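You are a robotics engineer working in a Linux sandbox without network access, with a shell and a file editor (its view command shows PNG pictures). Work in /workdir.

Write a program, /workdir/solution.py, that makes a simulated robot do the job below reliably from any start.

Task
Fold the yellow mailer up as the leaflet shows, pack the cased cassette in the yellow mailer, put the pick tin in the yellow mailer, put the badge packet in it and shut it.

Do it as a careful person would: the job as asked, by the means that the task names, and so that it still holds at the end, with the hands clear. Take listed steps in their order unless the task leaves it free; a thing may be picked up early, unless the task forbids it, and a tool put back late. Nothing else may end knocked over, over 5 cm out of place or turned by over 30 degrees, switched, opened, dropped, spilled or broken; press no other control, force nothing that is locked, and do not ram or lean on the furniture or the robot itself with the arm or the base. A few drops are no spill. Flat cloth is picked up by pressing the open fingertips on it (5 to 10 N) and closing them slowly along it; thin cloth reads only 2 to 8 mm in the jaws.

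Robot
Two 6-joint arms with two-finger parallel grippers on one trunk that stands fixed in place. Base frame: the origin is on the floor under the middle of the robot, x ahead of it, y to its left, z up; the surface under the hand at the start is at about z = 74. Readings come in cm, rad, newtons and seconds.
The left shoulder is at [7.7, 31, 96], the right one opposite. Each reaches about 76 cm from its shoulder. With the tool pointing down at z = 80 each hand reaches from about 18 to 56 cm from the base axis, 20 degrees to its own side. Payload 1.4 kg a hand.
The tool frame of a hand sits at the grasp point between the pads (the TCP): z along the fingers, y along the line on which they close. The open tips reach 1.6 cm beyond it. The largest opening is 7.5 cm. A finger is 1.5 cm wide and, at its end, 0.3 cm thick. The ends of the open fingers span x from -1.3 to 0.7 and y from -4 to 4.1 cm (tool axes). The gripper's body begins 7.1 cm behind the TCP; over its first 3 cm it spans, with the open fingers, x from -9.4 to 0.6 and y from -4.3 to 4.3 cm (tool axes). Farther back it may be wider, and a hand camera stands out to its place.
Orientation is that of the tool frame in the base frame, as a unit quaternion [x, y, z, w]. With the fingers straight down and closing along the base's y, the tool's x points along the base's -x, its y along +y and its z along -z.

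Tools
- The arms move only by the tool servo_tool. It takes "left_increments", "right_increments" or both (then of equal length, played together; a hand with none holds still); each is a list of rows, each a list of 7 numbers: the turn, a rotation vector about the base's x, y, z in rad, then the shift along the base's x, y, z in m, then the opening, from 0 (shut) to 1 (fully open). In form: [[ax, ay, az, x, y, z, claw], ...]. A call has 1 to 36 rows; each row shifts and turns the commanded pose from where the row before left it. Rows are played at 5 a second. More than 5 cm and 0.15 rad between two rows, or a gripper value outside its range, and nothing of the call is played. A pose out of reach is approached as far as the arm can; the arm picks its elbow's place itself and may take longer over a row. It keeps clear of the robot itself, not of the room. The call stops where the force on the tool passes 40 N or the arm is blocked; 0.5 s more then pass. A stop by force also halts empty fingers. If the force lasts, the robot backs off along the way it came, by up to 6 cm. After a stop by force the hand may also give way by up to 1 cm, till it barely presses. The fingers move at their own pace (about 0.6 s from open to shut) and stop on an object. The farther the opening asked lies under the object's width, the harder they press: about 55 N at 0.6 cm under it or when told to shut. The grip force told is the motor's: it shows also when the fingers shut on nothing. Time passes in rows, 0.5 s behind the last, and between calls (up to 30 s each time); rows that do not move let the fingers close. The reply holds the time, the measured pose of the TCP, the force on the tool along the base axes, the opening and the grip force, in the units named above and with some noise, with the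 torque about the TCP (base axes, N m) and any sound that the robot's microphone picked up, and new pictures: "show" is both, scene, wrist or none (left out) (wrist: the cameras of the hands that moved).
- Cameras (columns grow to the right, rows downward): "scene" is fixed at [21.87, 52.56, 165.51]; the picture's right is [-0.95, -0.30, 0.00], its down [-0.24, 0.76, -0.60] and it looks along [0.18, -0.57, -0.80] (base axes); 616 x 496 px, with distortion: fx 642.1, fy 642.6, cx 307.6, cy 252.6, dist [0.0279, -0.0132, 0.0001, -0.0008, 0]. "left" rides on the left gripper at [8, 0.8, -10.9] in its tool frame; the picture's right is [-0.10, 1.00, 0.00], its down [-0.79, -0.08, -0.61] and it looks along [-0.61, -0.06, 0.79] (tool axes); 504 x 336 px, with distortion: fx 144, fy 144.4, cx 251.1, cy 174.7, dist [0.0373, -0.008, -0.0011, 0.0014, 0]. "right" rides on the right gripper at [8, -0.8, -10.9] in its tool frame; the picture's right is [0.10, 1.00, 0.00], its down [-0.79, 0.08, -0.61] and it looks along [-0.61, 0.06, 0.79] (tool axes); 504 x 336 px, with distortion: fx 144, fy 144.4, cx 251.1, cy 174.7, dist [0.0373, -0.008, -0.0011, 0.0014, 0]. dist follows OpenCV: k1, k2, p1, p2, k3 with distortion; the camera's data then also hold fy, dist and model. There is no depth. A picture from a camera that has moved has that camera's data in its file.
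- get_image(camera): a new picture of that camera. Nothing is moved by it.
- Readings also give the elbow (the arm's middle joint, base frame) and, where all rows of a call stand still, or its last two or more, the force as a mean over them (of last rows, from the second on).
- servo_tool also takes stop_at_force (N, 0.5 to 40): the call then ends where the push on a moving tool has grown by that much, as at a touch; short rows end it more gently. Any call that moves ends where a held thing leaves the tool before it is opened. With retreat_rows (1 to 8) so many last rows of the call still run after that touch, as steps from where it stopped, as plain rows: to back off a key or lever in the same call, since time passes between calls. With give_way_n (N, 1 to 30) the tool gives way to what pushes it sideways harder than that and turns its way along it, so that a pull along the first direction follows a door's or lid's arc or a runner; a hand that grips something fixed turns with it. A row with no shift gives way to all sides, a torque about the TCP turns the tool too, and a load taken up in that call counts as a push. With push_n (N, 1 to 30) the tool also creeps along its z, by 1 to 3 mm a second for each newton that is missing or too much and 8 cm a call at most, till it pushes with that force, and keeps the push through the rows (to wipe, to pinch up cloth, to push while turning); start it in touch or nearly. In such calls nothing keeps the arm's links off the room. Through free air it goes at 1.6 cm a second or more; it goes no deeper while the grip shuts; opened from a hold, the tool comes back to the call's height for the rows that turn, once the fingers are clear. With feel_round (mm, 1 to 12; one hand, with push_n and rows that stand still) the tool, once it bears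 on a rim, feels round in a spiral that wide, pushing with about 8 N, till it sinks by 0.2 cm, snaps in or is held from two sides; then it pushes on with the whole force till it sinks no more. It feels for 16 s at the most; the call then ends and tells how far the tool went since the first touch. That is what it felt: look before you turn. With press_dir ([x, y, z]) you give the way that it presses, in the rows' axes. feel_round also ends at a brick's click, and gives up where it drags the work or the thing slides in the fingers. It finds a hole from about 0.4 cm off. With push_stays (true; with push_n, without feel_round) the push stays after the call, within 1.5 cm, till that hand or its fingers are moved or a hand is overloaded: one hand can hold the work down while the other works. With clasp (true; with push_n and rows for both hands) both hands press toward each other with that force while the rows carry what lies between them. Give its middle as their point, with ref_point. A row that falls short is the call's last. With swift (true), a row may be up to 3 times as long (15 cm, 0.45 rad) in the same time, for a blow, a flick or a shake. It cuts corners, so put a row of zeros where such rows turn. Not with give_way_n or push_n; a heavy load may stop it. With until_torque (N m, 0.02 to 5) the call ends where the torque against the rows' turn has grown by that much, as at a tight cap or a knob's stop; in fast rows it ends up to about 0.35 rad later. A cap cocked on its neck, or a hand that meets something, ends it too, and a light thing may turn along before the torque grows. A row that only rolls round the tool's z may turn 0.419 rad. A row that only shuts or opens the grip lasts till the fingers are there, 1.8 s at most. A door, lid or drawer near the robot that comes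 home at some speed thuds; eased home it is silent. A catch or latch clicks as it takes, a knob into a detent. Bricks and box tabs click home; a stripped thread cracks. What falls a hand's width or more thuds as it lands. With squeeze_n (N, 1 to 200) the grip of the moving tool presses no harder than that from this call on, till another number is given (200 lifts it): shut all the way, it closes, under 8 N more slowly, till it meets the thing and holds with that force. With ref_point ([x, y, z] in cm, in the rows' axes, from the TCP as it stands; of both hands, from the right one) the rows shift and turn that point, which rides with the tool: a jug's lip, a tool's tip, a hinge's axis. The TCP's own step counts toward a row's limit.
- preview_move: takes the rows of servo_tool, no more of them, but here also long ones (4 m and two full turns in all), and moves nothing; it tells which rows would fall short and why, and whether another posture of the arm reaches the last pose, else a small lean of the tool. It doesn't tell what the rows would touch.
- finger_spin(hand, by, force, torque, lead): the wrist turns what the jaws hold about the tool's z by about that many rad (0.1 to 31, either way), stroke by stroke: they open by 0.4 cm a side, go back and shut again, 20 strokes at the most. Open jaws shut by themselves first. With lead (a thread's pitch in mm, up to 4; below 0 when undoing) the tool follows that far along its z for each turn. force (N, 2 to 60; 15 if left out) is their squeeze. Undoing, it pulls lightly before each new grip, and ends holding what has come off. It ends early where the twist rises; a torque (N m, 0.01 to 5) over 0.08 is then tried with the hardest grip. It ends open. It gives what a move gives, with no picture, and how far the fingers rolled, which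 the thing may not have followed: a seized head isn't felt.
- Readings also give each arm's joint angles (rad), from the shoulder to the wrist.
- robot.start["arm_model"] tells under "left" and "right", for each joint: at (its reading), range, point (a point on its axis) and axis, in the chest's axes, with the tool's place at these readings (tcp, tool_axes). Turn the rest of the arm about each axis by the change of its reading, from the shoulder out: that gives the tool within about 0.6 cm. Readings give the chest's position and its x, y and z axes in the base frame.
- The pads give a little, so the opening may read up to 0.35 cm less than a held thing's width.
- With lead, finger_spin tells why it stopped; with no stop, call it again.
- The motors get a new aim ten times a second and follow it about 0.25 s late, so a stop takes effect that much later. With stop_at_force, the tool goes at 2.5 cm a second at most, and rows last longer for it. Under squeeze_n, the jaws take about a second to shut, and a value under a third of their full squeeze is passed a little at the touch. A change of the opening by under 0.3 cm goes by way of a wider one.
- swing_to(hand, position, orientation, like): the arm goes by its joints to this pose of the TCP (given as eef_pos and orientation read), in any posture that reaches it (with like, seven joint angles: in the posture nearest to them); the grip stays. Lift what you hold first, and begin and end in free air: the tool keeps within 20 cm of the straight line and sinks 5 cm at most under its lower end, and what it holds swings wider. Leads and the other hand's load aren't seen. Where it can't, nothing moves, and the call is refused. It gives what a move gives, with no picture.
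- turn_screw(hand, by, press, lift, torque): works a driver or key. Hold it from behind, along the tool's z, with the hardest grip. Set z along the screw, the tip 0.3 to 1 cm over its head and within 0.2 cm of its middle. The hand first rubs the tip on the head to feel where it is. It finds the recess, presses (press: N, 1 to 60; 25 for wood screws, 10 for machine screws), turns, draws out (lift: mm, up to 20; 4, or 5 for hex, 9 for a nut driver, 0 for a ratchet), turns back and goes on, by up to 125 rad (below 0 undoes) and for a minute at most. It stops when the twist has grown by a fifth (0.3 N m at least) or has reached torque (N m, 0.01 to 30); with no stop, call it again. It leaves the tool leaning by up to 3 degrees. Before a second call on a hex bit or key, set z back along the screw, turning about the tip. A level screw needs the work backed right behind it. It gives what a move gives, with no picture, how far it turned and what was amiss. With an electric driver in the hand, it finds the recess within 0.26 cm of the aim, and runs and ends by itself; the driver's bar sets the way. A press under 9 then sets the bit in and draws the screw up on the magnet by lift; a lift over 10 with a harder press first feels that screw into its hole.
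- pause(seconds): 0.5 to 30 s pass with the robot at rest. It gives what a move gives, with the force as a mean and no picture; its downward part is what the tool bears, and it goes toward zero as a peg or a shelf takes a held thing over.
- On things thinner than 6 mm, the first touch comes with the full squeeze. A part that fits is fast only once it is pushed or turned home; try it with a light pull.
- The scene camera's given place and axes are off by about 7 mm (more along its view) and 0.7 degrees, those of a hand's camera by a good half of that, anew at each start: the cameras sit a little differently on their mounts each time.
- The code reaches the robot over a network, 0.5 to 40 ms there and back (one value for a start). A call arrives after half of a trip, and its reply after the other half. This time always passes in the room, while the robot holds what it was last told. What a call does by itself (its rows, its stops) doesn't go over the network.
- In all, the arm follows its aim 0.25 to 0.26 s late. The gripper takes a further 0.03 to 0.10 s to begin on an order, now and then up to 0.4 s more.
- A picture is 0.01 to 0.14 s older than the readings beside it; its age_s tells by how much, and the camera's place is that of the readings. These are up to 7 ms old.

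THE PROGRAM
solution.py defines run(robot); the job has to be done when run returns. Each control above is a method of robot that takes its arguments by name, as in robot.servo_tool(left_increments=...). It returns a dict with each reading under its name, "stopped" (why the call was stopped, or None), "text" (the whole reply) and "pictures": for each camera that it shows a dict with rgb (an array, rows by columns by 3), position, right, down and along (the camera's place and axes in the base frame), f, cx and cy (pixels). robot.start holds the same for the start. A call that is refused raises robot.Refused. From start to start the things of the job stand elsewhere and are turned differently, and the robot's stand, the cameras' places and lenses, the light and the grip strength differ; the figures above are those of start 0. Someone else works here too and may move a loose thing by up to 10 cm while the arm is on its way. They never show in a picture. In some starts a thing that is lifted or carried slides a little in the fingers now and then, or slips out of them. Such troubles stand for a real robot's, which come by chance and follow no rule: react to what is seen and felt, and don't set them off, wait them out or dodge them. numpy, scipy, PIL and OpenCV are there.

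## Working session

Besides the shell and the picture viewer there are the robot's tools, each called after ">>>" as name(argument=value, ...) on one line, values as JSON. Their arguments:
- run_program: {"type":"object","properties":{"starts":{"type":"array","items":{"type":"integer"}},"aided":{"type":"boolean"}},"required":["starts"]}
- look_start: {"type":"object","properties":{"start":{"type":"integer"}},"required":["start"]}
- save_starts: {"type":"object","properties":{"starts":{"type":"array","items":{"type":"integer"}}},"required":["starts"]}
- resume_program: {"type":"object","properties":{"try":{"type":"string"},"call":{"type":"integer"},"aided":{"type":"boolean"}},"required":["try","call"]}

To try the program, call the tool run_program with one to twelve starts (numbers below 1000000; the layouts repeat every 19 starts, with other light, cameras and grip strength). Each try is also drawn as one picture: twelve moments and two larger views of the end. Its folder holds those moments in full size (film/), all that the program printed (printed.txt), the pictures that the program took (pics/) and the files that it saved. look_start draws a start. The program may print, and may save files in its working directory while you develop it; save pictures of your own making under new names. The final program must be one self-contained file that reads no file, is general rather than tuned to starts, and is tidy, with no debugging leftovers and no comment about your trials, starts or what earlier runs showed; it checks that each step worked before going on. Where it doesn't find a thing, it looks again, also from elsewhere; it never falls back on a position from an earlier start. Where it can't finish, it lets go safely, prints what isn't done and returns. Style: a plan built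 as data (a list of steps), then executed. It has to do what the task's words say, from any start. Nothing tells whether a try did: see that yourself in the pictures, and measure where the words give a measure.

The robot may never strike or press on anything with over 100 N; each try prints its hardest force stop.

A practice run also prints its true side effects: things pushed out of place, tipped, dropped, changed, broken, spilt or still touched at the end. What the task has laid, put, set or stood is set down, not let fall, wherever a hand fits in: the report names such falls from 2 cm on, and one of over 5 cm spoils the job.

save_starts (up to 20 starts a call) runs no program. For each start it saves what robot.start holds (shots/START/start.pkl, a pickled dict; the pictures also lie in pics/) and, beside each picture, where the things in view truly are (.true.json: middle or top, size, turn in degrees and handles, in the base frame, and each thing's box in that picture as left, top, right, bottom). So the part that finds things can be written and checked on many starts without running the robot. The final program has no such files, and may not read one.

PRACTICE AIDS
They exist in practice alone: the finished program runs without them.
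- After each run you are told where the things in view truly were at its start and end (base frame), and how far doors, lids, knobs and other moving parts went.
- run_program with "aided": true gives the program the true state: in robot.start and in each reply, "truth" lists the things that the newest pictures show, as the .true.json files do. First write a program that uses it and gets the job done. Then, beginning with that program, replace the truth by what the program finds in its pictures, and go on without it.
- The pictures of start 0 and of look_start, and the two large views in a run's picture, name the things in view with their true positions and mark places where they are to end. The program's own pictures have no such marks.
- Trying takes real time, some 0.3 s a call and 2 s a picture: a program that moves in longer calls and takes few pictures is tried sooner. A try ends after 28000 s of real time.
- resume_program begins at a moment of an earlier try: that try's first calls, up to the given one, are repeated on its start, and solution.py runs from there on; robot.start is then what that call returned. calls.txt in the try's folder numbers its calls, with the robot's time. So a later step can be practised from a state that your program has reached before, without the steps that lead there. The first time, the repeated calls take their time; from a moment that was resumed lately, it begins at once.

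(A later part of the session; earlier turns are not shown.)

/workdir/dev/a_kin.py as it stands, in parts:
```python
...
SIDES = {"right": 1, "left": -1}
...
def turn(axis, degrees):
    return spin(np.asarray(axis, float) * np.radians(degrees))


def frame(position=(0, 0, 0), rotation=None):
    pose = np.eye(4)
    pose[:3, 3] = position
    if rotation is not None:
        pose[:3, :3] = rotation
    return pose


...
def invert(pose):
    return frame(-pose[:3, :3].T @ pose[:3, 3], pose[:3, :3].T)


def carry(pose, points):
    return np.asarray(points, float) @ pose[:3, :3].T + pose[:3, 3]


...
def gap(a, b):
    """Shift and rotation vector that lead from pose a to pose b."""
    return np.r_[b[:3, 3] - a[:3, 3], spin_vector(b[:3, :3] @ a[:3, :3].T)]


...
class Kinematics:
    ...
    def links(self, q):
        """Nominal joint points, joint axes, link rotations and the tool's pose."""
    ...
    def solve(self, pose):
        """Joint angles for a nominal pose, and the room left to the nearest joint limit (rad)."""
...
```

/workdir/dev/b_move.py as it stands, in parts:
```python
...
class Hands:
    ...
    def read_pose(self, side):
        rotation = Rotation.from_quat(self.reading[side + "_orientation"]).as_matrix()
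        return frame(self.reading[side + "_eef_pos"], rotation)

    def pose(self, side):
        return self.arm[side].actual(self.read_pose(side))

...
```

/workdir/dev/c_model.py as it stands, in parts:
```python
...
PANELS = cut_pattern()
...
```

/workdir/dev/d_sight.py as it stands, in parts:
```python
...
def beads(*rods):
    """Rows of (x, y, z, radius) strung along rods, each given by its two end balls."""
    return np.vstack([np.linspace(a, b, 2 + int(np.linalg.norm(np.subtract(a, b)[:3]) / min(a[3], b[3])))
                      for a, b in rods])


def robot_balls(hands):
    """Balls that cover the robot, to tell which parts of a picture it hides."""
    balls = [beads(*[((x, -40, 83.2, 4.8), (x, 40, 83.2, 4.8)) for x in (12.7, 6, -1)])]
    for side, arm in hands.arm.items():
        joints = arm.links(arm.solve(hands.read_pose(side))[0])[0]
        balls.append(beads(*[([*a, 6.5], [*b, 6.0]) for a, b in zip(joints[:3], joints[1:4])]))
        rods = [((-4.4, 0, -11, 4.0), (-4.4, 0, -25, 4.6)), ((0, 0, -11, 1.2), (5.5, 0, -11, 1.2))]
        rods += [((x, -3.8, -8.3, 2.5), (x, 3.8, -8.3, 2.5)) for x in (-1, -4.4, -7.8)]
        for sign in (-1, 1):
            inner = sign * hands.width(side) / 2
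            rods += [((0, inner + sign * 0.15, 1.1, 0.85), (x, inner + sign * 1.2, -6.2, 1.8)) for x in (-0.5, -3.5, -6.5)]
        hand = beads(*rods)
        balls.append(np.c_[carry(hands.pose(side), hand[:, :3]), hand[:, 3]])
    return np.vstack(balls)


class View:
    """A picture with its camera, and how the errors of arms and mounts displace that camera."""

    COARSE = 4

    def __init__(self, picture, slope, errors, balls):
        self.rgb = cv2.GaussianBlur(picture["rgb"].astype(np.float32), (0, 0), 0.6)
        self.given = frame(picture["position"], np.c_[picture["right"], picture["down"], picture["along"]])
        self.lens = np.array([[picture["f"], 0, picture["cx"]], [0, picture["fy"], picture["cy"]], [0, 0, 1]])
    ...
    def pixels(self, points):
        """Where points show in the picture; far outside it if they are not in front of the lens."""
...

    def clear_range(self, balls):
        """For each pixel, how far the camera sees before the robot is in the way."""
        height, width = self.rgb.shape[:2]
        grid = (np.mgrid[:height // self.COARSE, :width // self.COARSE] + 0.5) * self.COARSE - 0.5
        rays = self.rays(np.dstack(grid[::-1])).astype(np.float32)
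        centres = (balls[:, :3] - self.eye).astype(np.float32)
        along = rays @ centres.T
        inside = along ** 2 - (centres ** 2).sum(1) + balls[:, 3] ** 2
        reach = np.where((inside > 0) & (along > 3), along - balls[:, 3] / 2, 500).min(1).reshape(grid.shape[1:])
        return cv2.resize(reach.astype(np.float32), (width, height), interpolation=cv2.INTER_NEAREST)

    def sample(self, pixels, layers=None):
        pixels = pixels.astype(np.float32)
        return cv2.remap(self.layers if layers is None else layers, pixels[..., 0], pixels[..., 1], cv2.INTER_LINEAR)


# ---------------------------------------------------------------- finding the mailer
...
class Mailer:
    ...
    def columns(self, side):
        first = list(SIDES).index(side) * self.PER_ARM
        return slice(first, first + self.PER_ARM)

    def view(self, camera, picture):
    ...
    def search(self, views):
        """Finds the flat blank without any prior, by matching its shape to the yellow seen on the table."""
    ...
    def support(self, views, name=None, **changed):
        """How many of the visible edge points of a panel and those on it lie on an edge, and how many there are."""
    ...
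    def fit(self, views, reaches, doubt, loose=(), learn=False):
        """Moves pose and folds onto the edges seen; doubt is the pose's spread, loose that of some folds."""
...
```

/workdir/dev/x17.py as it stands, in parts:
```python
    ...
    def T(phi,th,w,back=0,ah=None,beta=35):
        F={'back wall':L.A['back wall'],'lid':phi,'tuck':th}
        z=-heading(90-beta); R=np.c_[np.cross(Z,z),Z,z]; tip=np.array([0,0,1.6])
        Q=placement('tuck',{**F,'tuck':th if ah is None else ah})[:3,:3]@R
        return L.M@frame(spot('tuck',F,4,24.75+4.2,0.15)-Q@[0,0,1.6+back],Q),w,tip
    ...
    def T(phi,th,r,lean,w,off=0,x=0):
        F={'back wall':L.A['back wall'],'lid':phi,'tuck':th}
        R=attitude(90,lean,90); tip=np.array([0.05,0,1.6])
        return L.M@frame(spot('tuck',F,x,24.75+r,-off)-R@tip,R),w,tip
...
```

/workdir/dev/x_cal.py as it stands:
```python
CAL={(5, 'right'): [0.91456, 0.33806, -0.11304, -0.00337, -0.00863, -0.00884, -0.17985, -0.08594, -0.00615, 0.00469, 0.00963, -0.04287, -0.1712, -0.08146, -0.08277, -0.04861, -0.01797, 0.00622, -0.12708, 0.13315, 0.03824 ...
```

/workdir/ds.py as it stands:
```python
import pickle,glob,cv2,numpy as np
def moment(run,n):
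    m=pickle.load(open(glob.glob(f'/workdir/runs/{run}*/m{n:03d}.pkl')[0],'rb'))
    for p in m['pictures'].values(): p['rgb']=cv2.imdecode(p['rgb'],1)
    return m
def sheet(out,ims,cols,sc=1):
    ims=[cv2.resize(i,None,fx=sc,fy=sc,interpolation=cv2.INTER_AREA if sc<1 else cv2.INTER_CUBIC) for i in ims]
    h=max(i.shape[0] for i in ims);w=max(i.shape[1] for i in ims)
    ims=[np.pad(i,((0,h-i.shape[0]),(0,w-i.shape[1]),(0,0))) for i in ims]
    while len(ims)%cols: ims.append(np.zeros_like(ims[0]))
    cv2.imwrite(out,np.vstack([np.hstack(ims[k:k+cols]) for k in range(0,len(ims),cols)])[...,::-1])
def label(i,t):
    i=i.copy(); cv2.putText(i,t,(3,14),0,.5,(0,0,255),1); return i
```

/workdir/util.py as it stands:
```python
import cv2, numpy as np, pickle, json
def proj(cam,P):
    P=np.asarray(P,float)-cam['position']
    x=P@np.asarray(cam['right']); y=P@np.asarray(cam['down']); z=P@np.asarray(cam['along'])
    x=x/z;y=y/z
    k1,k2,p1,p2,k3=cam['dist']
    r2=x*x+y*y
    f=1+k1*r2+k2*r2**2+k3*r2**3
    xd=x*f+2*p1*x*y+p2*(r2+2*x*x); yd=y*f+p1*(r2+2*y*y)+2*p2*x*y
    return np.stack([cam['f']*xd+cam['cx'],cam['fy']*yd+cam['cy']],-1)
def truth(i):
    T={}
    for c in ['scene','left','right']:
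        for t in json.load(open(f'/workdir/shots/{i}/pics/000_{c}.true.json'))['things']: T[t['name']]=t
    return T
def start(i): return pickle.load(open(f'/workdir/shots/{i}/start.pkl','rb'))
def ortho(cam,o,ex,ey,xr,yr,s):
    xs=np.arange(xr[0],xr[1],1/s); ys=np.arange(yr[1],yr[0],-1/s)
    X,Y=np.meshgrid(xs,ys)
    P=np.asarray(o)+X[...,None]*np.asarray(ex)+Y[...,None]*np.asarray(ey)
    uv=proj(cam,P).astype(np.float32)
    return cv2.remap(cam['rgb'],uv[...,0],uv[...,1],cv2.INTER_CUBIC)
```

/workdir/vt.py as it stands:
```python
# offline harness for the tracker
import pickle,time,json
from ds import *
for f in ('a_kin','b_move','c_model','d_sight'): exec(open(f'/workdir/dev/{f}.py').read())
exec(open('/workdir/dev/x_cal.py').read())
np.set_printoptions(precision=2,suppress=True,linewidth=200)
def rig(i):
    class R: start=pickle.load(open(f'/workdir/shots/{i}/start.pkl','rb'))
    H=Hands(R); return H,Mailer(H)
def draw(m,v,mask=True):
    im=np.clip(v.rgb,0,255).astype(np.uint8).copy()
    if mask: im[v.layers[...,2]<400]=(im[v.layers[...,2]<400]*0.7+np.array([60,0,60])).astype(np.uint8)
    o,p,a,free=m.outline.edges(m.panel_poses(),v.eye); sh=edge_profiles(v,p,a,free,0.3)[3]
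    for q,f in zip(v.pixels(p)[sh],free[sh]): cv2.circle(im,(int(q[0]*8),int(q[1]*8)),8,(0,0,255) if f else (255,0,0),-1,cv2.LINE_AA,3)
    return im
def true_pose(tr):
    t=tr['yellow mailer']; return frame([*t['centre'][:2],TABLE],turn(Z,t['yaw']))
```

```bash
cd /workdir; cat t1.py; cat runs/062_start6/printed.txt | cut -c1-170; diff dev/x17.py dev/x17_ok.py
```

```text
exec(open('vt.py').read())
from util import truth
ims=[]
for i in range(19):
    H,m=rig(i); t0=time.time(); V=[m.view(c,p) for c,p in H.reading['pictures'].items()]; t1=time.time()
    s=m.search(V); T=true_pose(truth(i)); e0=gap(T,m.pose); t2=time.time()
    m.fit(V,(4,3,2.5,2,1.5,1,.7,.5,.4,.3),(3,3,.03,.1,.1,6),dict.fromkeys(PANELS,.2),learn=True); e=gap(T,m.pose)
    print(i,round(s,2),e0[:2],np.degrees(e0[5]).round(1),e[:2],np.degrees(e[5]).round(1),[tuple(int(x) for x in m.support([v])) for v in V],np.round([t1-t0,t2-t1,time.time()-t2],1))
    if i in(0,9,12): ims+=[draw(m,v) for v in V]
sheet('v/a.png',ims,3,0.9)
# press
behind[211] l(2.8,10.9,5.4 F-1,0,1 w5.5)
stop[212] l(2.8,8.0,5.5 F1,5,1 w5.5) M0.3,-2.6,3,t0
over[0.16 0.35][213] r(0.6,-6.2,19.5 F1,-1,-2 w7.5)
on[0.23 0.04][214] r(0.5,-6.1,16.2 F1,-0,2 w7.5) tf60
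[0.25 0.02][215] r(0.5,-6.1,14.0 F0,0,3 w7.5) tf75
[ 0.55 -0.07][216] r(0.6,-5.9,12.4 F3,-2,4 w7.5) tf84 l48
[0.88 0.06][217] r(0.6,-4.8,11.0 F4,-7,-0 w7.5) tf100
[1.04 0.12][218] r(0.6,-4.3,10.7 F1,-4,2 w7.5) tf106
[0.45 0.03][219] r(0.4,-3.3,10.5 F-1,1,2 w5.6) tf117
[-0.17 -0.25][220] r(0.3,-3.3,9.8 F-1,1,0 w5.3) tf120 l53
[-0.59 -0.54][221] r(0.2,-3.8,8.8 F0,0,1 w5.0) l60 M-0.0,-0.2,0,t0
[-0.44 -1.07][222] r(0.1,0.3,11.3 F1,-3,3 w6.0) tf104 l64 M-0.1,-0.3,0,t0
[-1.24 -1.44][223] r(-0.4,0.7,10.5 F1,-2,2 w7.5) tf96 l66 M-0.1,-0.3,0,t0
[-1.75 -1.59][224] r(-0.3,0.1,8.7 F3,-4,3 w7.5) tf91 l84 M-0.1,-0.3,0,t0
shut[-2.07 -1.96][225] r(-0.5,-0.1,7.3 F0,2,8 w7.5) l97 tf82 M-0.1,-0.3,0,t0
free[226] r(0.7,-2.5,14.8 F1,0,-2 w7.5) M0.3,-1.2,1,t0
end[229] M0.3,-1.2,1,t0
14d13
<     L.say('start')
79c78
<         go(r=[G(a,0) for a in np.linspace(b,top,8)[1:]],step=1.5,rest=15); S('up','r')
---
>         go(r=[G(a,0) for a in np.linspace(b,top,8)[1:]],step=1.5,rest=15,show='both'); S('up','r')
119c118
<     L.grip('right',3); L.go(r=[L.up('right',5),L.P((22,0,14),0,25,0)]); L.say('swap')
---
>     L.grip('right',3); g=L.H.aim['right']; L.go(r=[(g@frame((0,0,-8)),3),L.P((22,0,14),0,25,0)]); L.say('swap')
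121c120
<     L.grip(h,3); L.go(**{h[0]:[L.up(h,6),L.P((SIDES[h]*22,-2,16),0,20,0,7.5)]}); L.sync(); L.say('away')
---
>     L.grip(h,3); L.go(**{h[0]:[(L.H.aim[h]@frame((0,0,-8)),3),L.P((SIDES[h]*22,-2,16),0,20,0,7.5)]}); L.sync(); L.say('away')
124c123
<     L.go(**{h[0]:(L.H.aim[h]@frame((0,0,-9)),3) for h in SIDES}); L.go(l=L.P((-22,-4,16),w=7.5),r=L.P((22,-4,16),w=7.5)); L.say('free')
---
>     L.go(**{h[0]:(L.H.aim[h]@frame((0,0,-9)),3) for h in SIDES}); L.go(l=L.P((-22,-4,16),w=7.5),r=L.P((22,-4,16),w=7.5),show='both'); L.say('free')
130,132c129,134
<     h='left'; sg=-1; G=lambda z,w:L.P((sg*8.95,2.5,z),0,45,0,w); mv=lambda p,**k: L.go(l=p,**k)
<     mv([L.P((sg*8.95,-3,12),0,45,0,3.5),G(3.5,3.5)],step=2); L.grip(h,0,rest=2); L.M=frame((39.5,-4,TABLE),turn(Z,-90)); mv(G(3.5,0),step=1.5); L.say('moved','l')
<     L.grip(h,3); mv([L.P((sg*8.95,-3,12),0,45,0,3.5),L.P((sg*20,-2,18),0,20,0,4)]); L.sync(); L.say('free')
---
>     for h in SIDES:
>         sg=SIDES[h]; G=lambda z,w:L.P((sg*8.95,2.5,z),0,45,0,w); mv=lambda p,**k: L.go(**{h[0]:p},**k)
>         mv([L.P((sg*8.95,-3,12),0,45,0,3.5),G(3,3.5)],step=2); L.grip(h,1.6); mv(G(-1.5,1.6),step=0.7); L.say('palm',h[0]); mv(G(3.5,3)); L.sync()
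>         if h=='left':
>             mv([G(3.5,3),G(3.5,0)]); L.M=frame((39.5,-4,TABLE),turn(Z,-90)); mv(G(3.5,0),step=1.5); L.say('moved','l')
>         L.grip(h,3); mv([L.P((sg*8.95,-3,12),0,45,0,3.5),L.P((sg*20,-2,18),0,20,0,4)]); L.sync()
135c137
<     if t is None: L.grip('left',L.H.opening['left']); t=thing(L.H.reading,n)
---
>     if t is None: L.grip('left',L.H.opening['left'],show='both'); t=thing(L.H.reading,n)
138c140
<     t=thing(L.robot.start,'cased cassette'); c,yaw=np.array(t['centre']),wrap(t['yaw'],180); go=L.go; tip=np.array([0,0,1.6])
---
>     c,yaw=np.array([50.3,-36.3,77.4]),-44; go=L.go; tip=np.array([0,0,1.6])
140c142
<     go(r=[G(14,5)],show='wrist'); L.say('over'); t=thing(L.H.reading,'cased cassette'); c,yaw=np.array(t['centre']),wrap(t['yaw'],180); go(r=[G(14,5)]); go(r=G(4.4,5),step=2); L.grip('right',0,squeeze_n=25,rest=2); L.say('grip','r')
---
>     go(r=[G(14,5)]); go(r=G(4.4,5),step=2); L.grip('right',0,squeeze_n=25,rest=2); L.say('grip','r')
144c146,147
<     go(r=B(3.9,0.3,6,3)); go(r=[B(3.7,3.5,8,3),B(1,11,10,3)],step=1.5,squeeze_n=200); go(r=L.P((20,-3,18),0,20,0,5)); L.say('out')
---
>     print(thing(L.H.reading,'cased cassette'))
>     go(r=B(3.9,0.3,6,3)); go(r=[B(3.7,3.5,8,3),B(1,11,10,3)],step=1.5,squeeze_n=200); go(r=L.P((20,-3,18),0,20,0,5),show='both'); L.say('out'); print(thing(L.H.reading,'cased cassette'))
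146c149
<     go=L.go; tip=np.array([0,0,1.6]); t=thing(L.robot.start,n); c,yaw=t['centre'][:2],wrap(t['yaw'],180)
---
>     go=L.go; tip=np.array([0,0,1.6])
148c151
<     go(l=G(12,7.5),show='wrist'); L.say('over'); t=thing(L.H.reading,n); c,yaw=t['centre'][:2],wrap(t['yaw'],180); go(l=G(12,7.5)); go(l=G(0.55,7.5),step=2); L.grip('left',0,squeeze_n=25,rest=2); L.say('grip','l')
---
>     go(l=G(12,7.5)); go(l=G(0.55,7.5),step=2); L.grip('left',0,squeeze_n=25,rest=2); L.say('grip','l')
152c155
<     w=L.H.width('left')+0.8; go(l=B(-0.9,0.7,w)); go(l=B(-1.2,11,w),step=2,squeeze_n=200); go(l=L.P((-20,-3,16),0,20,0,5)); L.say('out')
---
>     w=L.H.width('left')+0.8; go(l=B(-0.9,0.7,w)); go(l=B(-1.2,11,w),step=2,squeeze_n=200); go(l=L.P((-20,-3,16),0,20,0,5),show='both'); L.say('out'); print(thing(L.H.reading,n),thing(L.H.reading,'cased cassette'))
156c159
<     go(l=[L.P((-8.95,-3,11),0,40,0,3.2),G(4,3.2)],step=2); L.grip('left',0,rest=2); L.M=frame((41.5,-1,TABLE),turn(Z,-90)); go(l=G(4,0),step=1.5); S('moved','l'); L.sync()
---
>     go(l=[L.P((-8.95,-3,11),0,40,0,3.2),G(4,3.2)],step=2); L.grip('left',0,rest=2); L.M=frame((42,-4,TABLE),turn(Z,-90)); go(l=G(4,0),step=1.5); S('moved','l'); L.sync()
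163c166
<     go(r=[T(3-a/8.4,a,0) for a in (*range(20,91,14),92)],step=1.5); S('94','lr')
---
>     go(r=[T(3-a/8.4,a,0) for a in (*range(20,91,14),92)],step=1.5,show='both'); S('94','lr')
165c168
<     L.grip('left',3.2); go(l=[L.P((-8.95,-3,11),0,40,0,3.2),L.P((-20,-3,16),0,30,0,4)],r=[L.up('right',1),L.P((20,-3,22),0,30,0,4)]); S('free')
---
>     L.grip('left',3.2); go(l=[L.P((-8.95,-3,11),0,40,0,3.2),L.P((-20,-3,16),0,30,0,4)],r=[L.up('right',1),L.P((20,-3,22),0,30,0,4)],show='both'); S('free')
176c179
<     both([(a,0,0) for a in (15,30,45,60,75,86,92)],step=1.5); L.say('92','lr')
---
>     both([(a,0,0) for a in (15,30,45,60,75,86,92)],step=1.5,show='both'); L.say('92','lr')
178c181
<     both([(92,p,0) for p in (24,32)],step=0.7); L.say('32','lr')
---
>     both([(92,p,0) for p in (24,32)],step=0.7,show='both'); L.say('32','lr')
193c196
<     go(r=L.up('right',12),step=1); S('free','r')
---
>     go(r=L.up('right',12),step=1,show='both'); S('free','r')
205c208
<     B(-4.1,10.4,22,5.6,step=0.6); B(-4.2,9.4,27,5.3,step=0.6); B(-4.4,8.4,32,5.2,step=0.6)
---
>     B(-4.1,10.4,22,5.6,step=0.6); B(-4.2,9.4,27,5.3,step=0.6); B(-4.4,8.4,32,5.2,step=0.6,show='both')
207c210
<     go(r=L.up('right',10),step=1); S('free','r'); go(l=[A(11.2,5),A(11.2,7,-14)]); L.robot.pause(seconds=20); go(r=L.P((20,-3.5,18),0,0,0,7)); S('end')
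---
>     go(r=L.up('right',10),step=1,show='both'); S('free','r'); L.mark('press'); go(l=[A(11.2,5),A(11.2,7,-14)]); L.robot.pause(seconds=20); go(r=L.P((20,-3.5,18),0,0,0,7),show='both'); S('end')
```

```bash
cd /workdir; cat > t2.py <<'E'
from ds import *
import sys
ims=[]
for n in map(int,sys.argv[2:]):
    m=moment(sys.argv[1],n)
    s=m['pictures']['scene']['rgb'][60:396,56:560]
    ims+=[label(s,f"{n} {m['tag']}"),m['pictures']['left']['rgb'],m['pictures']['right']['rgb']]
sheet('v/a.png',ims,3,1)
E
python3 t2.py 065 7 17 22 37
```

```text
(no output)
```

View /workdir/v/a.png

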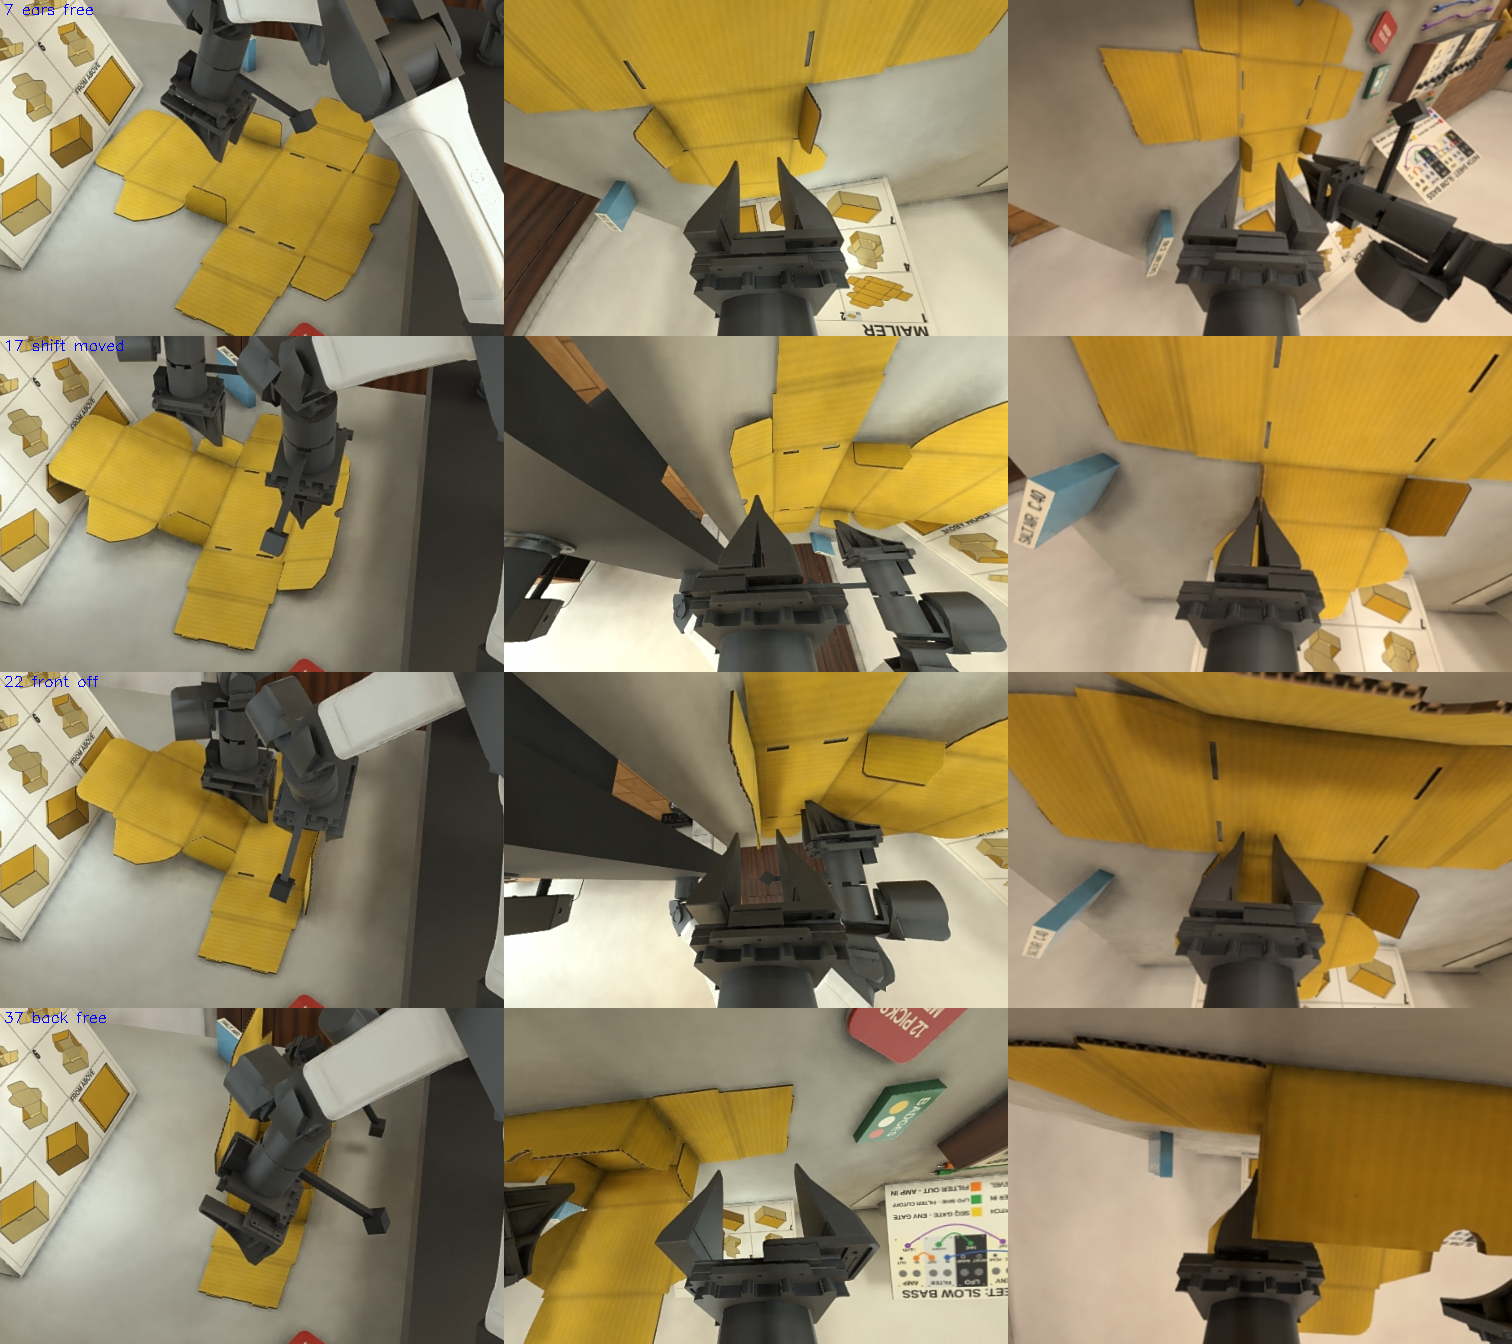

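```bash
cd /workdir; python3 - <<'E'
import re
s=open('dev/d_sight.py').read()
old=s[s.index('    def clear_range'):s.index('    def sample')]
new='''    def clear_range(self, balls):
        """For each pixel, how far the camera sees before the robot is in the way."""
        height, width = self.rgb.shape[:2]
        grid = (np.mgrid[:height // self.COARSE, :width // self.COARSE] + 0.5) * self.COARSE - 0.5
        rays = self.rays(np.dstack(grid[::-1]))
        clear = np.full(len(rays), 500.0)
        for *centre, radius in balls:
            centre = centre - self.eye
            distance = np.linalg.norm(centre)
            if distance > radius + 2.5:
                covered = rays @ centre > np.sqrt(distance ** 2 - radius ** 2)
                clear[covered] = np.minimum(clear[covered], distance - radius / 2)
        clear = clear.reshape(grid.shape[1:]).astype(np.float32)
        return cv2.resize(clear, (width, height), interpolation=cv2.INTER_NEAREST)

'''
s=s.replace(old,new)
old=s[s.index('def robot_balls'):s.index('class View')]
new='''def robot_balls(hands):
    """Balls that cover the robot, to tell which parts of a picture it hides."""
    balls = [beads(*[((x, -40, 83.2, 4.8), (x, 40, 83.2, 4.8)) for x in (12.7, 6, -1)])]
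    for side, arm in hands.arm.items():
        joints, axes = arm.links(arm.solve(hands.read_pose(side))[0])[:2]
        balls.append(beads(*[([*a, 6.0], [*b, 5.5]) for a, b in zip(joints[:3], joints[1:4])]))
        rods = [((-4.4, 0, -11, 3.6), (-4.4, 0, -21, 4.0)), ((0, 0, -11, 1.2), (8, 0, -11, 1.2)),
                ((8, -0.8, -11, 2.2), (8, 0.8, -11, 2.2))]
        rods += [((x, -3.6, -8.3, 2.3), (x, 3.6, -8.3, 2.3)) for x in (-1, -4.4, -7.8)]
        for sign in (-1, 1):
            inner = sign * hands.width(side) / 2
            rods += [((0, inner + sign * 0.2, 1.1, 1.0), (x, inner + sign * 1.3, -6.2, 2.0)) for x in (-0.5, -3.5, -6.5)]
        hand = beads(*rods)
        balls.append(np.c_[carry(hands.pose(side), hand[:, :3]), hand[:, 3]])
        balls.append(beads(([*(joints[4] + 2 * axes[4]), 4.2], [*(joints[4] + 7 * axes[4]), 4.2]),
                           ([*(joints[4] - 2 * axes[4]), 4.2], [*(joints[4] - 7 * axes[4]), 4.2]),
                           ([*joints[3], 4.5], [*joints[4], 4.5])))
    return np.vstack(balls)


'''
s=s.replace(old,new)
open('dev/d_sight.py','w').write(s)
E
cat >> vt.py <<'E'
def load(H,m,run,n,truth=True):
    d=moment(run,n); H.reading=d['reading']
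    V=[m.view(c,p) for c,p in d['pictures'].items()]
    return d,V
def calibrate(H,m,i):
    for s in SIDES: m.errors[m.columns(s)]=CAL[i,s]; H.arm[s].error=np.array(CAL[i,s])
def tfolds(d):
    f=dict.fromkeys(PANELS,0.0); f.update({k.replace(' flap',''):v for k,v in d['A'].items() if k.replace(' flap','') in PANELS}); return f
E
cat > t3.py <<'E'
exec(open('vt.py').read())
import sys
H,m=rig(6); calibrate(H,m,6); ims=[]
for n in map(int,sys.argv[1:]):
    t=time.time(); d,V=load(H,m,'065',n); print(time.time()-t)
    m.pose=true_pose(d['truth']); m.folds=tfolds(d)
    o=[draw(m,v) for v in V]; o[0]=o[0][60:396,56:560]; ims+=o
print(d['A'],d['truth']['yellow mailer'])
sheet('v/a.png',ims,3,1)
E
python3 t3.py 7 17 22 37
```

```text
0.1179802417755127
0.10551190376281738
0.147719144821167
0.18003106117248535
{'right outer wall': 0.0, 'right wall top': -0.1, 'right back ear': 91.0, 'right front ear': 90.4, 'left front ear': 91.4, 'left wall top': -0.3, 'right inner wall': 0.1, 'left outer wall': 0.0, 'back wall': 92.3, 'left inner wall': 0.3, 'front wall': 86.8, 'left back ear': 85.7, 'lid': -1.2, 'right lid wing': 0.1, 'left lid wing': 0.1, 'tuck flap': -0.0} {'name': 'yellow mailer', 'centre': [36.3, -9.3, 74.2], 'size': [18.6, 11.8, 0.3], 'yaw': -91.0, 'tilt': 0, 'foot_top_z': [74.0, 74.3]}
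```

View /workdir/v/a.png

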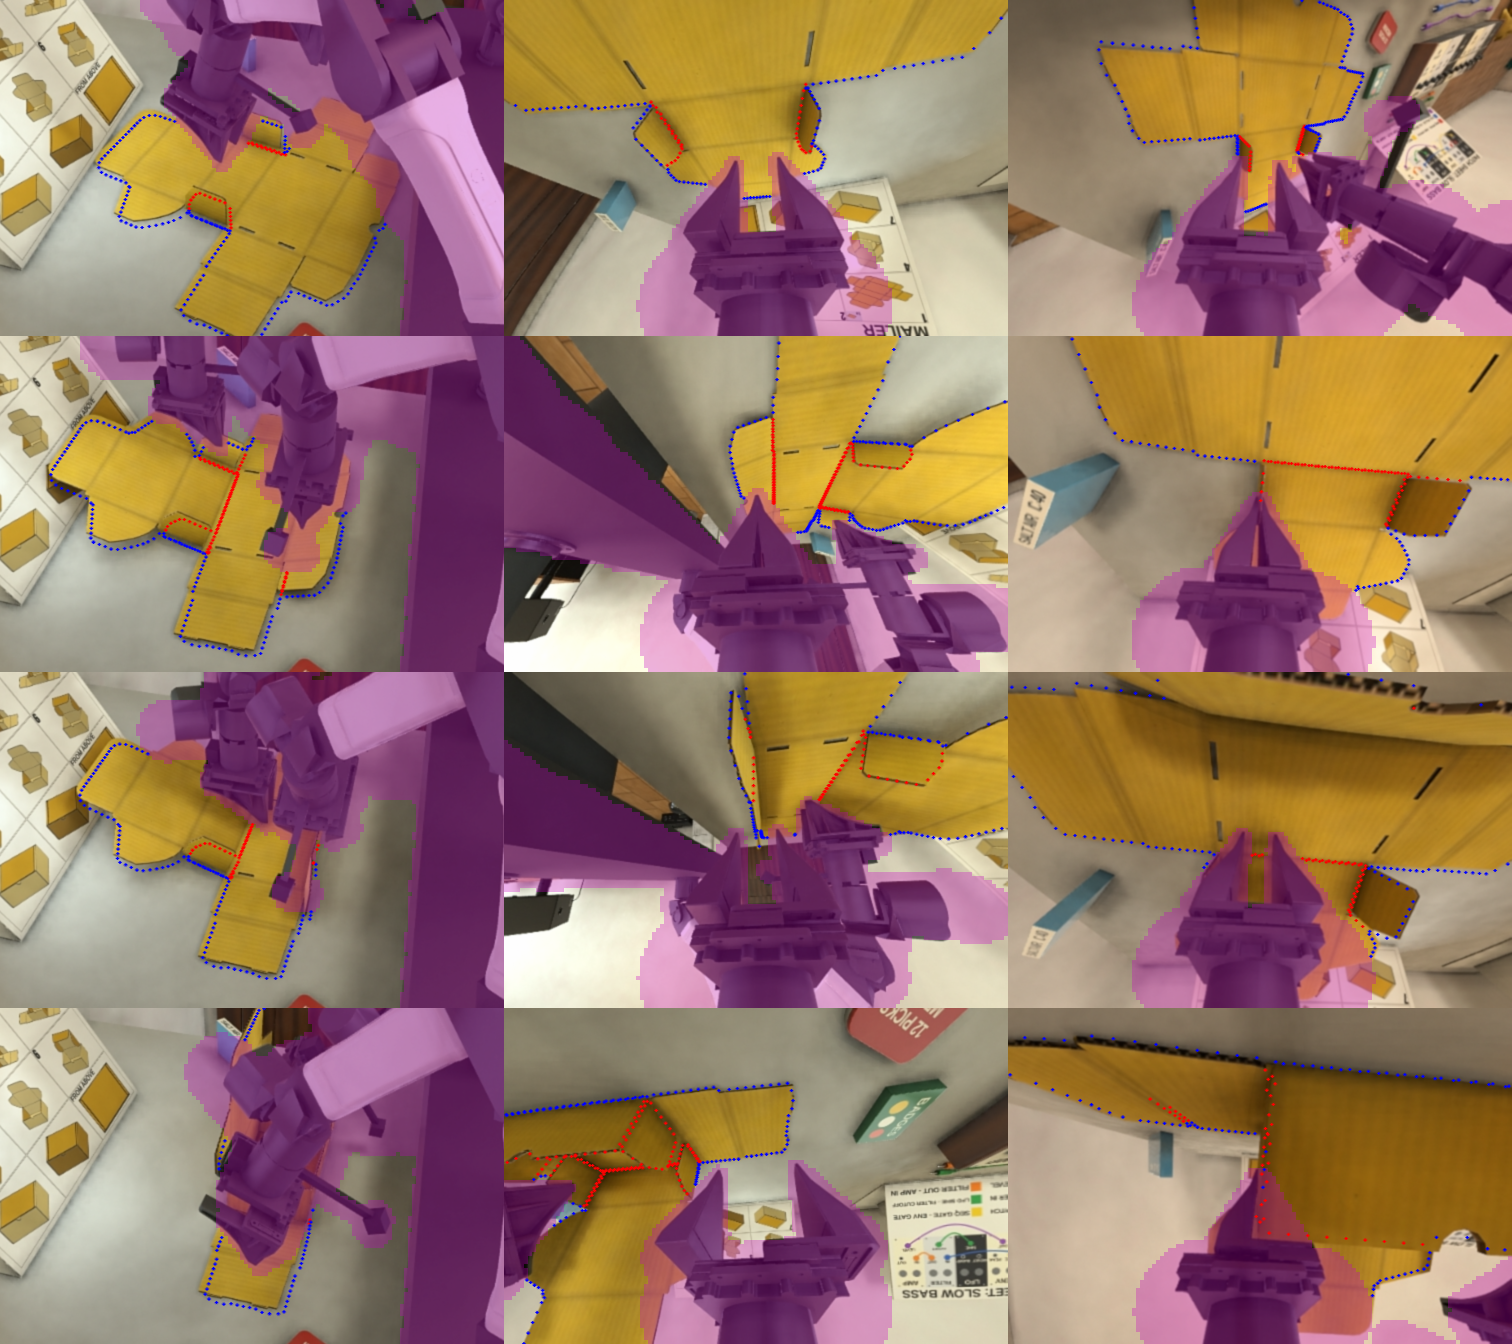

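```bash
cd /workdir; python3 - <<'E'
s=open('dev/d_sight.py').read()
old=s[s.index('        balls.append(beads(([*(joints[4] + 2'):s.index('    return np.vstack(balls)')]
new='''        motor = joints[4] + 6.5 * np.sign(arm.axes[4, 0]) * axes[4]
        balls.append(beads(([*joints[3], 4.5], [*motor, 4.5]), ([*joints[4], 4.0], [*motor, 4.5])))
'''
s=s.replace(old,new)
open('dev/d_sight.py','w').write(s)
E
cat > t4.py <<'E'
exec(open('vt.py').read())
import sys
from util import truth
H,m=rig(6); H0,m0=rig(6); calibrate(H0,m0,6); rng=np.random.default_rng(int(sys.argv[1])); ims=[]
V=[m.view(c,p) for c,p in H.reading['pictures'].items()]; m.search(V)
m.fit(V,(4,3,2.5,2,1.5,1,.7,.5,.4,.3),(3,3,.03,.1,.1,6),dict.fromkeys(PANELS,.2),learn=True)
last=dict(m.folds); ab=lambda n:''.join(w[0] for w in n.split())
for n in [1,3,4,7,11,15,17,20,22,23,26,27,30,31,34,37,43,48,49,50,57,63,65,69,73,77,78,82,84,86,87,89,97,98,99]:
    t=time.time(); d,V=load(H,m,'065',n); H0.reading=H.reading; T=true_pose(d['truth']); F=tfolds(d)
    loose={k:10 for k in F if abs(F[k]-last[k])>3}; last=F
    m.pose=T@frame([*rng.normal(0,1,2),0],turn(Z,rng.normal(0,3)))
    for k in loose: m.folds[k]=F[k]+rng.normal(0,7)
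    m.fit(V,(3,2.5,2,1.5,1.2,1,.7,.5,.4,.3),(2,2,.1,1,1,5),loose,learn=True)
    rel=[]
    for s in SIDES:
        a=carry(invert(m.pose),H.pose(s)[:3,3]); b=carry(invert(T),H0.pose(s)[:3,3]); rel.append(a-b)
    e=gap(T,m.pose); f,c=m.support(V)
    print(n,d['tag'][:12].ljust(12),e[:3].round(1),np.degrees(e[3:]).round(1),'r',rel[0].round(1),'l',rel[1].round(1),f'{f/c:.2f}/{c}',' '.join(f'{ab(k)}{m.folds[k]-F[k]:+.0f}' for k in F if abs(m.folds[k]-F[k])>2.5),f'{time.time()-t:.1f}s')
E
python3 t4.py 0
```

```text
1 ears hold    [0.7 0.1 0. ] [ 0.4  0.  -0.9] r [-0.1 -0.5  0.3] l [0.  0.3 0. ] 0.92/223  0.5s
3 ears free    [0.8 0.1 0.1] [ 0.3 -0.3 -0. ] r [ 0.1 -0.6  0.2] l [0.  0.6 0. ] 0.93/383  0.4s
4 ears hold    [ 0.7 -0.2  0. ] [ 0.1 -0.3  0.1] r [ 0.4 -0.7  0.3] l [0.4 0.3 0.2] 0.91/346  0.4s
7 ears free    [ 0.7 -0.2  0.1] [-0.1 -0.3 -0. ] r [ 0.4 -0.6  0.2] l [0.3 0.3 0.2] 0.89/499  0.5s
11 walls rel    [0.5 0.  0.1] [ 0.2  0.2 -0.9] r [ 0.2 -0.4  0.1] l [ 0.2  0.1 -0. ] 0.81/558  0.4s
15 tilt down    [ 0.5 -0.1  0.2] [-0.5  2.4  0.1] r [ 0.4 -0.7  0. ] l [ 0.  -0.2 -0.5] 0.79/544  0.4s
17 shift moved  [ 0.5 -0.1 -0. ] [-0.1 -0.3 -0.8] r [ 0.3 -0.3 -0. ] l [0.1 0.2 0. ] 0.80/527  0.3s
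20 front hold   [ 0.2 -0.  -0.1] [ 0.2  0.1 -0. ] r [ 0.2 -0.2  0.1] l [ 0.2  0.4 -0. ] 0.80/499 fw-3 0.4s
22 front off    [ 0.3 -0.1 -0.1] [ 0.1 -0.1  0. ] r [ 0.2 -0.3  0.1] l [-0.1  0.1 -0.1] 0.79/443  0.3s
23 rfe hold     [ 0.3 -0.  -0.1] [ 0.1  0.1 -0.1] r [ 0.2 -0.2  0.1] l [ 0.2  0.3 -0.1] 0.76/304  0.5s
26 rfe out      [ 0.2 -0.1  0. ] [-0.1  0.1 -0.5] r [ 0.3 -0.3  0.1] l [ 0.1  0.2 -0.1] 0.81/446 rfe+4 0.5s
27 lfe hold     [ 0.2 -0.2 -0. ] [ 0.2 -0.1 -0.5] r [ 0.2 -0.2  0. ] l [ 0.1  0.3 -0.1] 0.80/404 rfe+3 0.5s
30 lfe out      [ 0.2 -0.3 -0. ] [ 0.3  0.1 -0.3] r [ 0.2 -0.2  0. ] l [-0.1  0.2 -0. ] 0.82/640 fw-3 rfe+3 0.4s
31 back hold    [ 0.2 -0.3 -0. ] [ 0.1  0.  -0.3] r [ 0.2 -0.3  0. ] l [ 0.   0.2 -0.1] 0.85/418  0.4s
34 back rel     [ 0.2 -0.2 -0. ] [ 0.  0. -0.] r [ 0.3 -0.4  0.1] l [ 0.1  0.2 -0.1] 0.87/423  0.4s
37 back free    [ 0.2 -0.2  0. ] [ 0.1 -0.  -0.8] r [-0.   0.  -0.1] l [ 0.1  0.  -0.2] 0.79/479  0.4s
43 lcurl 140    [ 0.1 -0.1  0. ] [ 0.1  0.1 -0.6] r [ 0.1  0.1 -0.1] l [ 0.3  0.  -0.1] 0.79/482 lbe-8 lwt+13 liw+4 0.4s
48 lseat up     [ 0.2 -0.1  0.1] [ 0.9 -0.1  0.2] r [ 0.1 -0.1 -0.1] l [ 0.2  0.1 -0.3] 0.79/368 rbe-4 lbe-9 lwt+10 liw-3 0.4s
49 swap hold    [ 0.1 -0.3  0.1] [ 0.9 -0.2 -0.1] r [-0.1  0.  -0.1] l [ 0.1  0.1 -0.2] 0.74/429 lbe-9 lwt+11 liw-4 0.3s
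50 swap swap    [ 0.1 -0.4  0. ] [ 0.4 -0.  -0.3] r [ 0.1 -0.5  0.1] l [-0.   0.1 -0.1] 0.80/593 lbe-9 lwt+11 liw-4 0.4s
57 laway away   [ 0.1 -0.3 -0. ] [-0.   0.4 -0. ] r [ 0.  -0.1 -0. ] l [-0.1  0.3 -0. ] 0.79/431 rwt-7 riw+7 lbe-9 lwt+11 liw-3 0.4s
63 raway away   [ 0.3 -0.3 -0.1] [-0.4  0.2 -1. ] r [ 0.5 -0.5 -0. ] l [ 0.1 -0.2  0.2] 0.82/703 rwt+8 riw-9 lbe-9 lwt+11 liw-3 0.4s
65 centre free  [ 0.4 -0.4 -0.1] [-0.3  0.2 -0.2] r [ 0.4 -0.9 -0. ] l [-0.   0.1  0.2] 0.83/777 fw-3 rwt+8 riw-9 lbe-9 lwt+11 liw-3 0.3s
69 cassette out [ 0.4 -0.3 -0.1] [-0.1 -0.2  0.1] r [ 0.3 -0.7  0.3] l [-0.1  0.3  0.2] 0.78/836 rwt+8 riw-9 lbe-9 lwt+11 liw-3 0.4s
73 tin out      [ 0.4 -0.4 -0.1] [-0.1 -0.2 -0.7] r [ 0.3 -0.5  0.3] l [-0.1  0.   0.2] 0.76/778 rwt+8 riw-9 lbe-9 lwt+11 liw-3 0.4s
77 packet out   [ 0.4 -0.4 -0.1] [-0.1 -0.2 -0.1] r [ 0.3 -0.6  0.3] l [-0.1  0.3  0.2] 0.77/814 rwt+8 riw-9 lbe-8 lwt+11 liw-3 0.4s
78 crease moved [ 0.4 -0.2 -0. ] [-0.2 -0.2 -0.5] r [ 0.5 -0.5  0.2] l [0.2 0.  0.1] 0.85/625 rwt+7 riw-9 lbe-9 lwt+11 liw-3 0.4s
82 crease free  [ 0.5 -0.3 -0.1] [-0.1 -0.3 -0.4] r [ 0.4 -0.7  0.3] l [-0.1  0.1  0.2] 0.81/933 rwt+7 riw-9 lbe-9 lwt+10 liw-3 0.5s
84 wings 92     [ 0.5 -0.3  0.1] [ 0.5  0.  -0.4] r [-0.1 -0.3  0.3] l [-0.1 -0.1  0. ] 0.72/772 rwt+7 riw-9 lbe-6 lwt+11 0.4s
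86 wings 32     [ 0.3 -0.2  0.1] [-1.1  0.4 -0.7] r [ 0.1 -0.1 -0.2] l [ 0.3 -0.2  0.1] 0.84/506 rwt+7 riw-9 lbe-5 lwt+11 liw-3 0.4s
87 tuck left wi [ 0.3 -0.2  0.1] [-1.4  0.4 -0.7] r [ 0.5 -0.2 -0.7] l [ 0.4 -0.2  0.1] 0.84/675 rwt+7 riw-9 lbe-4 lwt+11 0.3s
89 tuck left wi [ 0.5 -0.3 -0.1] [ 0.3  0.8 -1. ] r [ 0.1 -0.6  0.5] l [-0.2 -0.6 -0. ] 0.79/808 rwt+7 riw-8 lbe-4 lwt+11 llw-3 0.5s
97 tuck free    [ 0.4 -0.3  0. ] [ 0.2 -0.1 -0.6] r [ 0.  -0.3  0.3] l [-0.2  0.1  0. ] 0.74/867 rwt+7 riw-8 lbe-5 lwt+11 0.4s
98 press behind [ 0.5 -0.3  0. ] [-0.1  0.3 -0.7] r [ 0.1 -0.5  0.2] l [0.1 0.  0.1] 0.77/618 fw-3 rwt+7 riw-8 lbe-5 lwt+11 0.4s
99 press stop   [ 0.3 -0.3  0.1] [-0.3  0.6 -0.3] r [ 0.1 -0.6  0.2] l [0.2 0.1 0.1] 0.79/606 rwt+8 riw-7 lbe-5 lwt+11 0.3s
```

```bash
cd /workdir; cat util.py; cat > t5.py <<'E'
exec(open('vt.py').read())
from util import truth
ims=[]
for i in range(0,19,2):
    H,m=rig(i); tr=truth(i)
    for n,cams in (('cased cassette',('scene','right')),('pick tin',('scene','left')),('badge packet',('scene','left'))):
        for c in cams:
            v=m.view(c,H.reading['pictures'][c]); im=H.reading['pictures'][c]['rgb']
            if n not in tr: ims.append(np.zeros((80,80,3),np.uint8)); continue
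            u=v.pixels(np.array(tr[n]['centre'])).astype(int); p=np.pad(im,((40,40),(40,40),(0,0)))
            q=p[max(u[1],0):max(u[1],0)+80,max(u[0],0):max(u[0],0)+80]
            ims.append(q if q.shape==(80,80,3) and u.min()>0 else np.zeros((80,80,3),np.uint8))
sheet('v/a.png',ims,12,1.6)
print(tr)
E
python3 t5.py
```

```text
import cv2, numpy as np, pickle, json
def proj(cam,P):
    P=np.asarray(P,float)-cam['position']
    x=P@np.asarray(cam['right']); y=P@np.asarray(cam['down']); z=P@np.asarray(cam['along'])
    x=x/z;y=y/z
    k1,k2,p1,p2,k3=cam['dist']
    r2=x*x+y*y
    f=1+k1*r2+k2*r2**2+k3*r2**3
    xd=x*f+2*p1*x*y+p2*(r2+2*x*x); yd=y*f+p1*(r2+2*y*y)+2*p2*x*y
    return np.stack([cam['f']*xd+cam['cx'],cam['fy']*yd+cam['cy']],-1)
def truth(i):
    T={}
    for c in ['scene','left','right']:
        for t in json.load(open(f'/workdir/shots/{i}/pics/000_{c}.true.json'))['things']: T[t['name']]=t
    return T
def start(i): return pickle.load(open(f'/workdir/shots/{i}/start.pkl','rb'))
def ortho(cam,o,ex,ey,xr,yr,s):
    xs=np.arange(xr[0],xr[1],1/s); ys=np.arange(yr[1],yr[0],-1/s)
    X,Y=np.meshgrid(xs,ys)
    P=np.asarray(o)+X[...,None]*np.asarray(ex)+Y[...,None]*np.asarray(ey)
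    uv=proj(cam,P).astype(np.float32)
    return cv2.remap(cam['rgb'],uv[...,0],uv[...,1],cv2.INTER_CUBIC)
{'yellow mailer': {'name': 'yellow mailer', 'centre': [24.7, -12.9, 74.1], 'size': [18.6, 11.8, 0.3], 'yaw': -79.0, 'tilt': 0, 'foot_top_z': [74.0, 74.3], 'box': [244, -7, 385, 97]}, 'cased cassette': {'name': 'cased cassette', 'centre': [50.4, -41.9, 77.4], 'size': [10.9, 6.9, 1.7], 'yaw': -1.0, 'tilt': 90, 'foot_top_z': [74.0, 80.9], 'box': [133, 143, 169, 197]}, 'yellow mailer inside': {'name': 'yellow mailer inside', 'top': [25.1, -12.8, 74.3], 'size': [14.2, 9.1], 'yaw': -79.0}, 'pick tin': {'name': 'pick tin', 'centre': [38.3, 17.5, 74.8], 'size': [7.1, 4.7, 1.6], 'yaw': 12.0, 'tilt': 0, 'foot_top_z': [74.0, 75.6], 'box': [389, 130, 432, 161]}, 'badge packet': {'name': 'badge packet', 'centre': [51.2, 7.6, 74.8], 'size': [7.0, 5.0, 1.6], 'yaw': -22.0, 'tilt': 0, 'foot_top_z': [74.0, 75.6], 'box': [322, 170, 357, 194]}, 'yellow mailer right back ear': {'name': 'yellow mailer right back ear', 'centre': [36.2, -22.5, 74.1], 'handles': [[36.2, -24.6, 74.1]], 'moves': 'turns', 'axis': [-0.98, -0.19, 0.0], 'pivot': [35.9, -19.9, 74.1], 'now': 0.0, 'shut_open': [90.0, 0.0], 'box': [223, 99, 254, 133]}, 'yellow plug': {'name': 'yellow plug', 'centre': [22.4, 36.8, 74.6], 'size': [1.2, 1.2, 4.8], 'yaw': 0.0, 'tilt': 90, 'foot_top_z': [73.9, 75.3]}, 'blue plug': {'name': 'blue plug', 'centre': [25.4, 32.7, 74.6], 'size': [1.2, 1.2, 4.8], 'yaw': 0.0, 'tilt': 90, 'foot_top_z': [73.9, 75.3]}, 'yellow mailer right outer wall': {'name': 'yellow mailer right outer wall', 'centre': [27.2, -25.6, 74.1], 'moves': 'turns', 'axis': [-0.98, -0.19, 0.0], 'pivot': [26.5, -22.0, 74.1], 'now': -0.0, 'shut_open': [90.0, 0.0], 'box': [189, -4, 250, 101]}, 'purple plug': {'name': 'purple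 plug', 'centre': [28.4, 31.1, 74.6], 'size': [1.2, 1.2, 4.8], 'yaw': 0.0, 'tilt': 90, 'foot_top_z': [73.9, 75.3], 'box': [501, 105, 522, 114]}, 'red plug': {'name': 'red plug', 'centre': [19.4, 37.1, 74.6], 'size': [1.2, 1.2, 4.8], 'yaw': 0.0, 'tilt': 90, 'foot_top_z': [73.9, 75.3]}, 'yellow mailer back wall': {'name': 'yellow mailer back wall', 'centre': [34.1, -11.1, 74.1], 'moves': 'turns', 'axis': [0.19, -0.98, 0.0], 'pivot': [30.5, -11.7, 74.1], 'now': -0.0, 'shut_open': [90.0, 0.0], 'box': [251, 89, 349, 134]}, 'modular synthesiser': {'name': 'modular synthesiser', 'centre': [38.3, 51.5, 77.1], 'size': [44.4, 14.1, 6.3], 'yaw': -90.0, 'tilt': 0, 'foot_top_z': [74.0, 80.3], 'box': [427, 122, 525, 191]}, 'yellow mailer right wall top': {'name': 'yellow mailer right wall top', 'centre': [27.9, -29.5, 74.1], 'moves': 'turns', 'axis': [-0.98, -0.19, 0.0], 'pivot': [27.9, -29.2, 74.1], 'now': 0.0, 'shut_open': [90.0, 0.0], 'box': [187, 6, 212, 98]}, 'yellow mailer right lid wing': {'name': 'yellow mailer right lid wing', 'centre': [45.4, -20.0, 74.1], 'handles': [[47.0, -22.6, 74.1]], 'moves': 'turns', 'axis': [-0.98, -0.19, 0.0], 'pivot': [44.7, -17.4, 74.1], 'now': 0.0, 'shut_open': [90.0, 0.0], 'box': [232, 134, 258, 170]}, 'yellow mailer right inner wall': {'name': 'yellow mailer right inner wall', 'centre': [28.7, -33.4, 74.1], 'handles': [[29.2, -36.2, 74.1]], 'moves': 'turns', 'axis': [-0.98, -0.19, 0.0], 'pivot': [28.0, -29.9, 74.1], 'now': 0.0, 'shut_open': [90.0, 0.0], 'box': [136, 5, 208, 100]}}
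```

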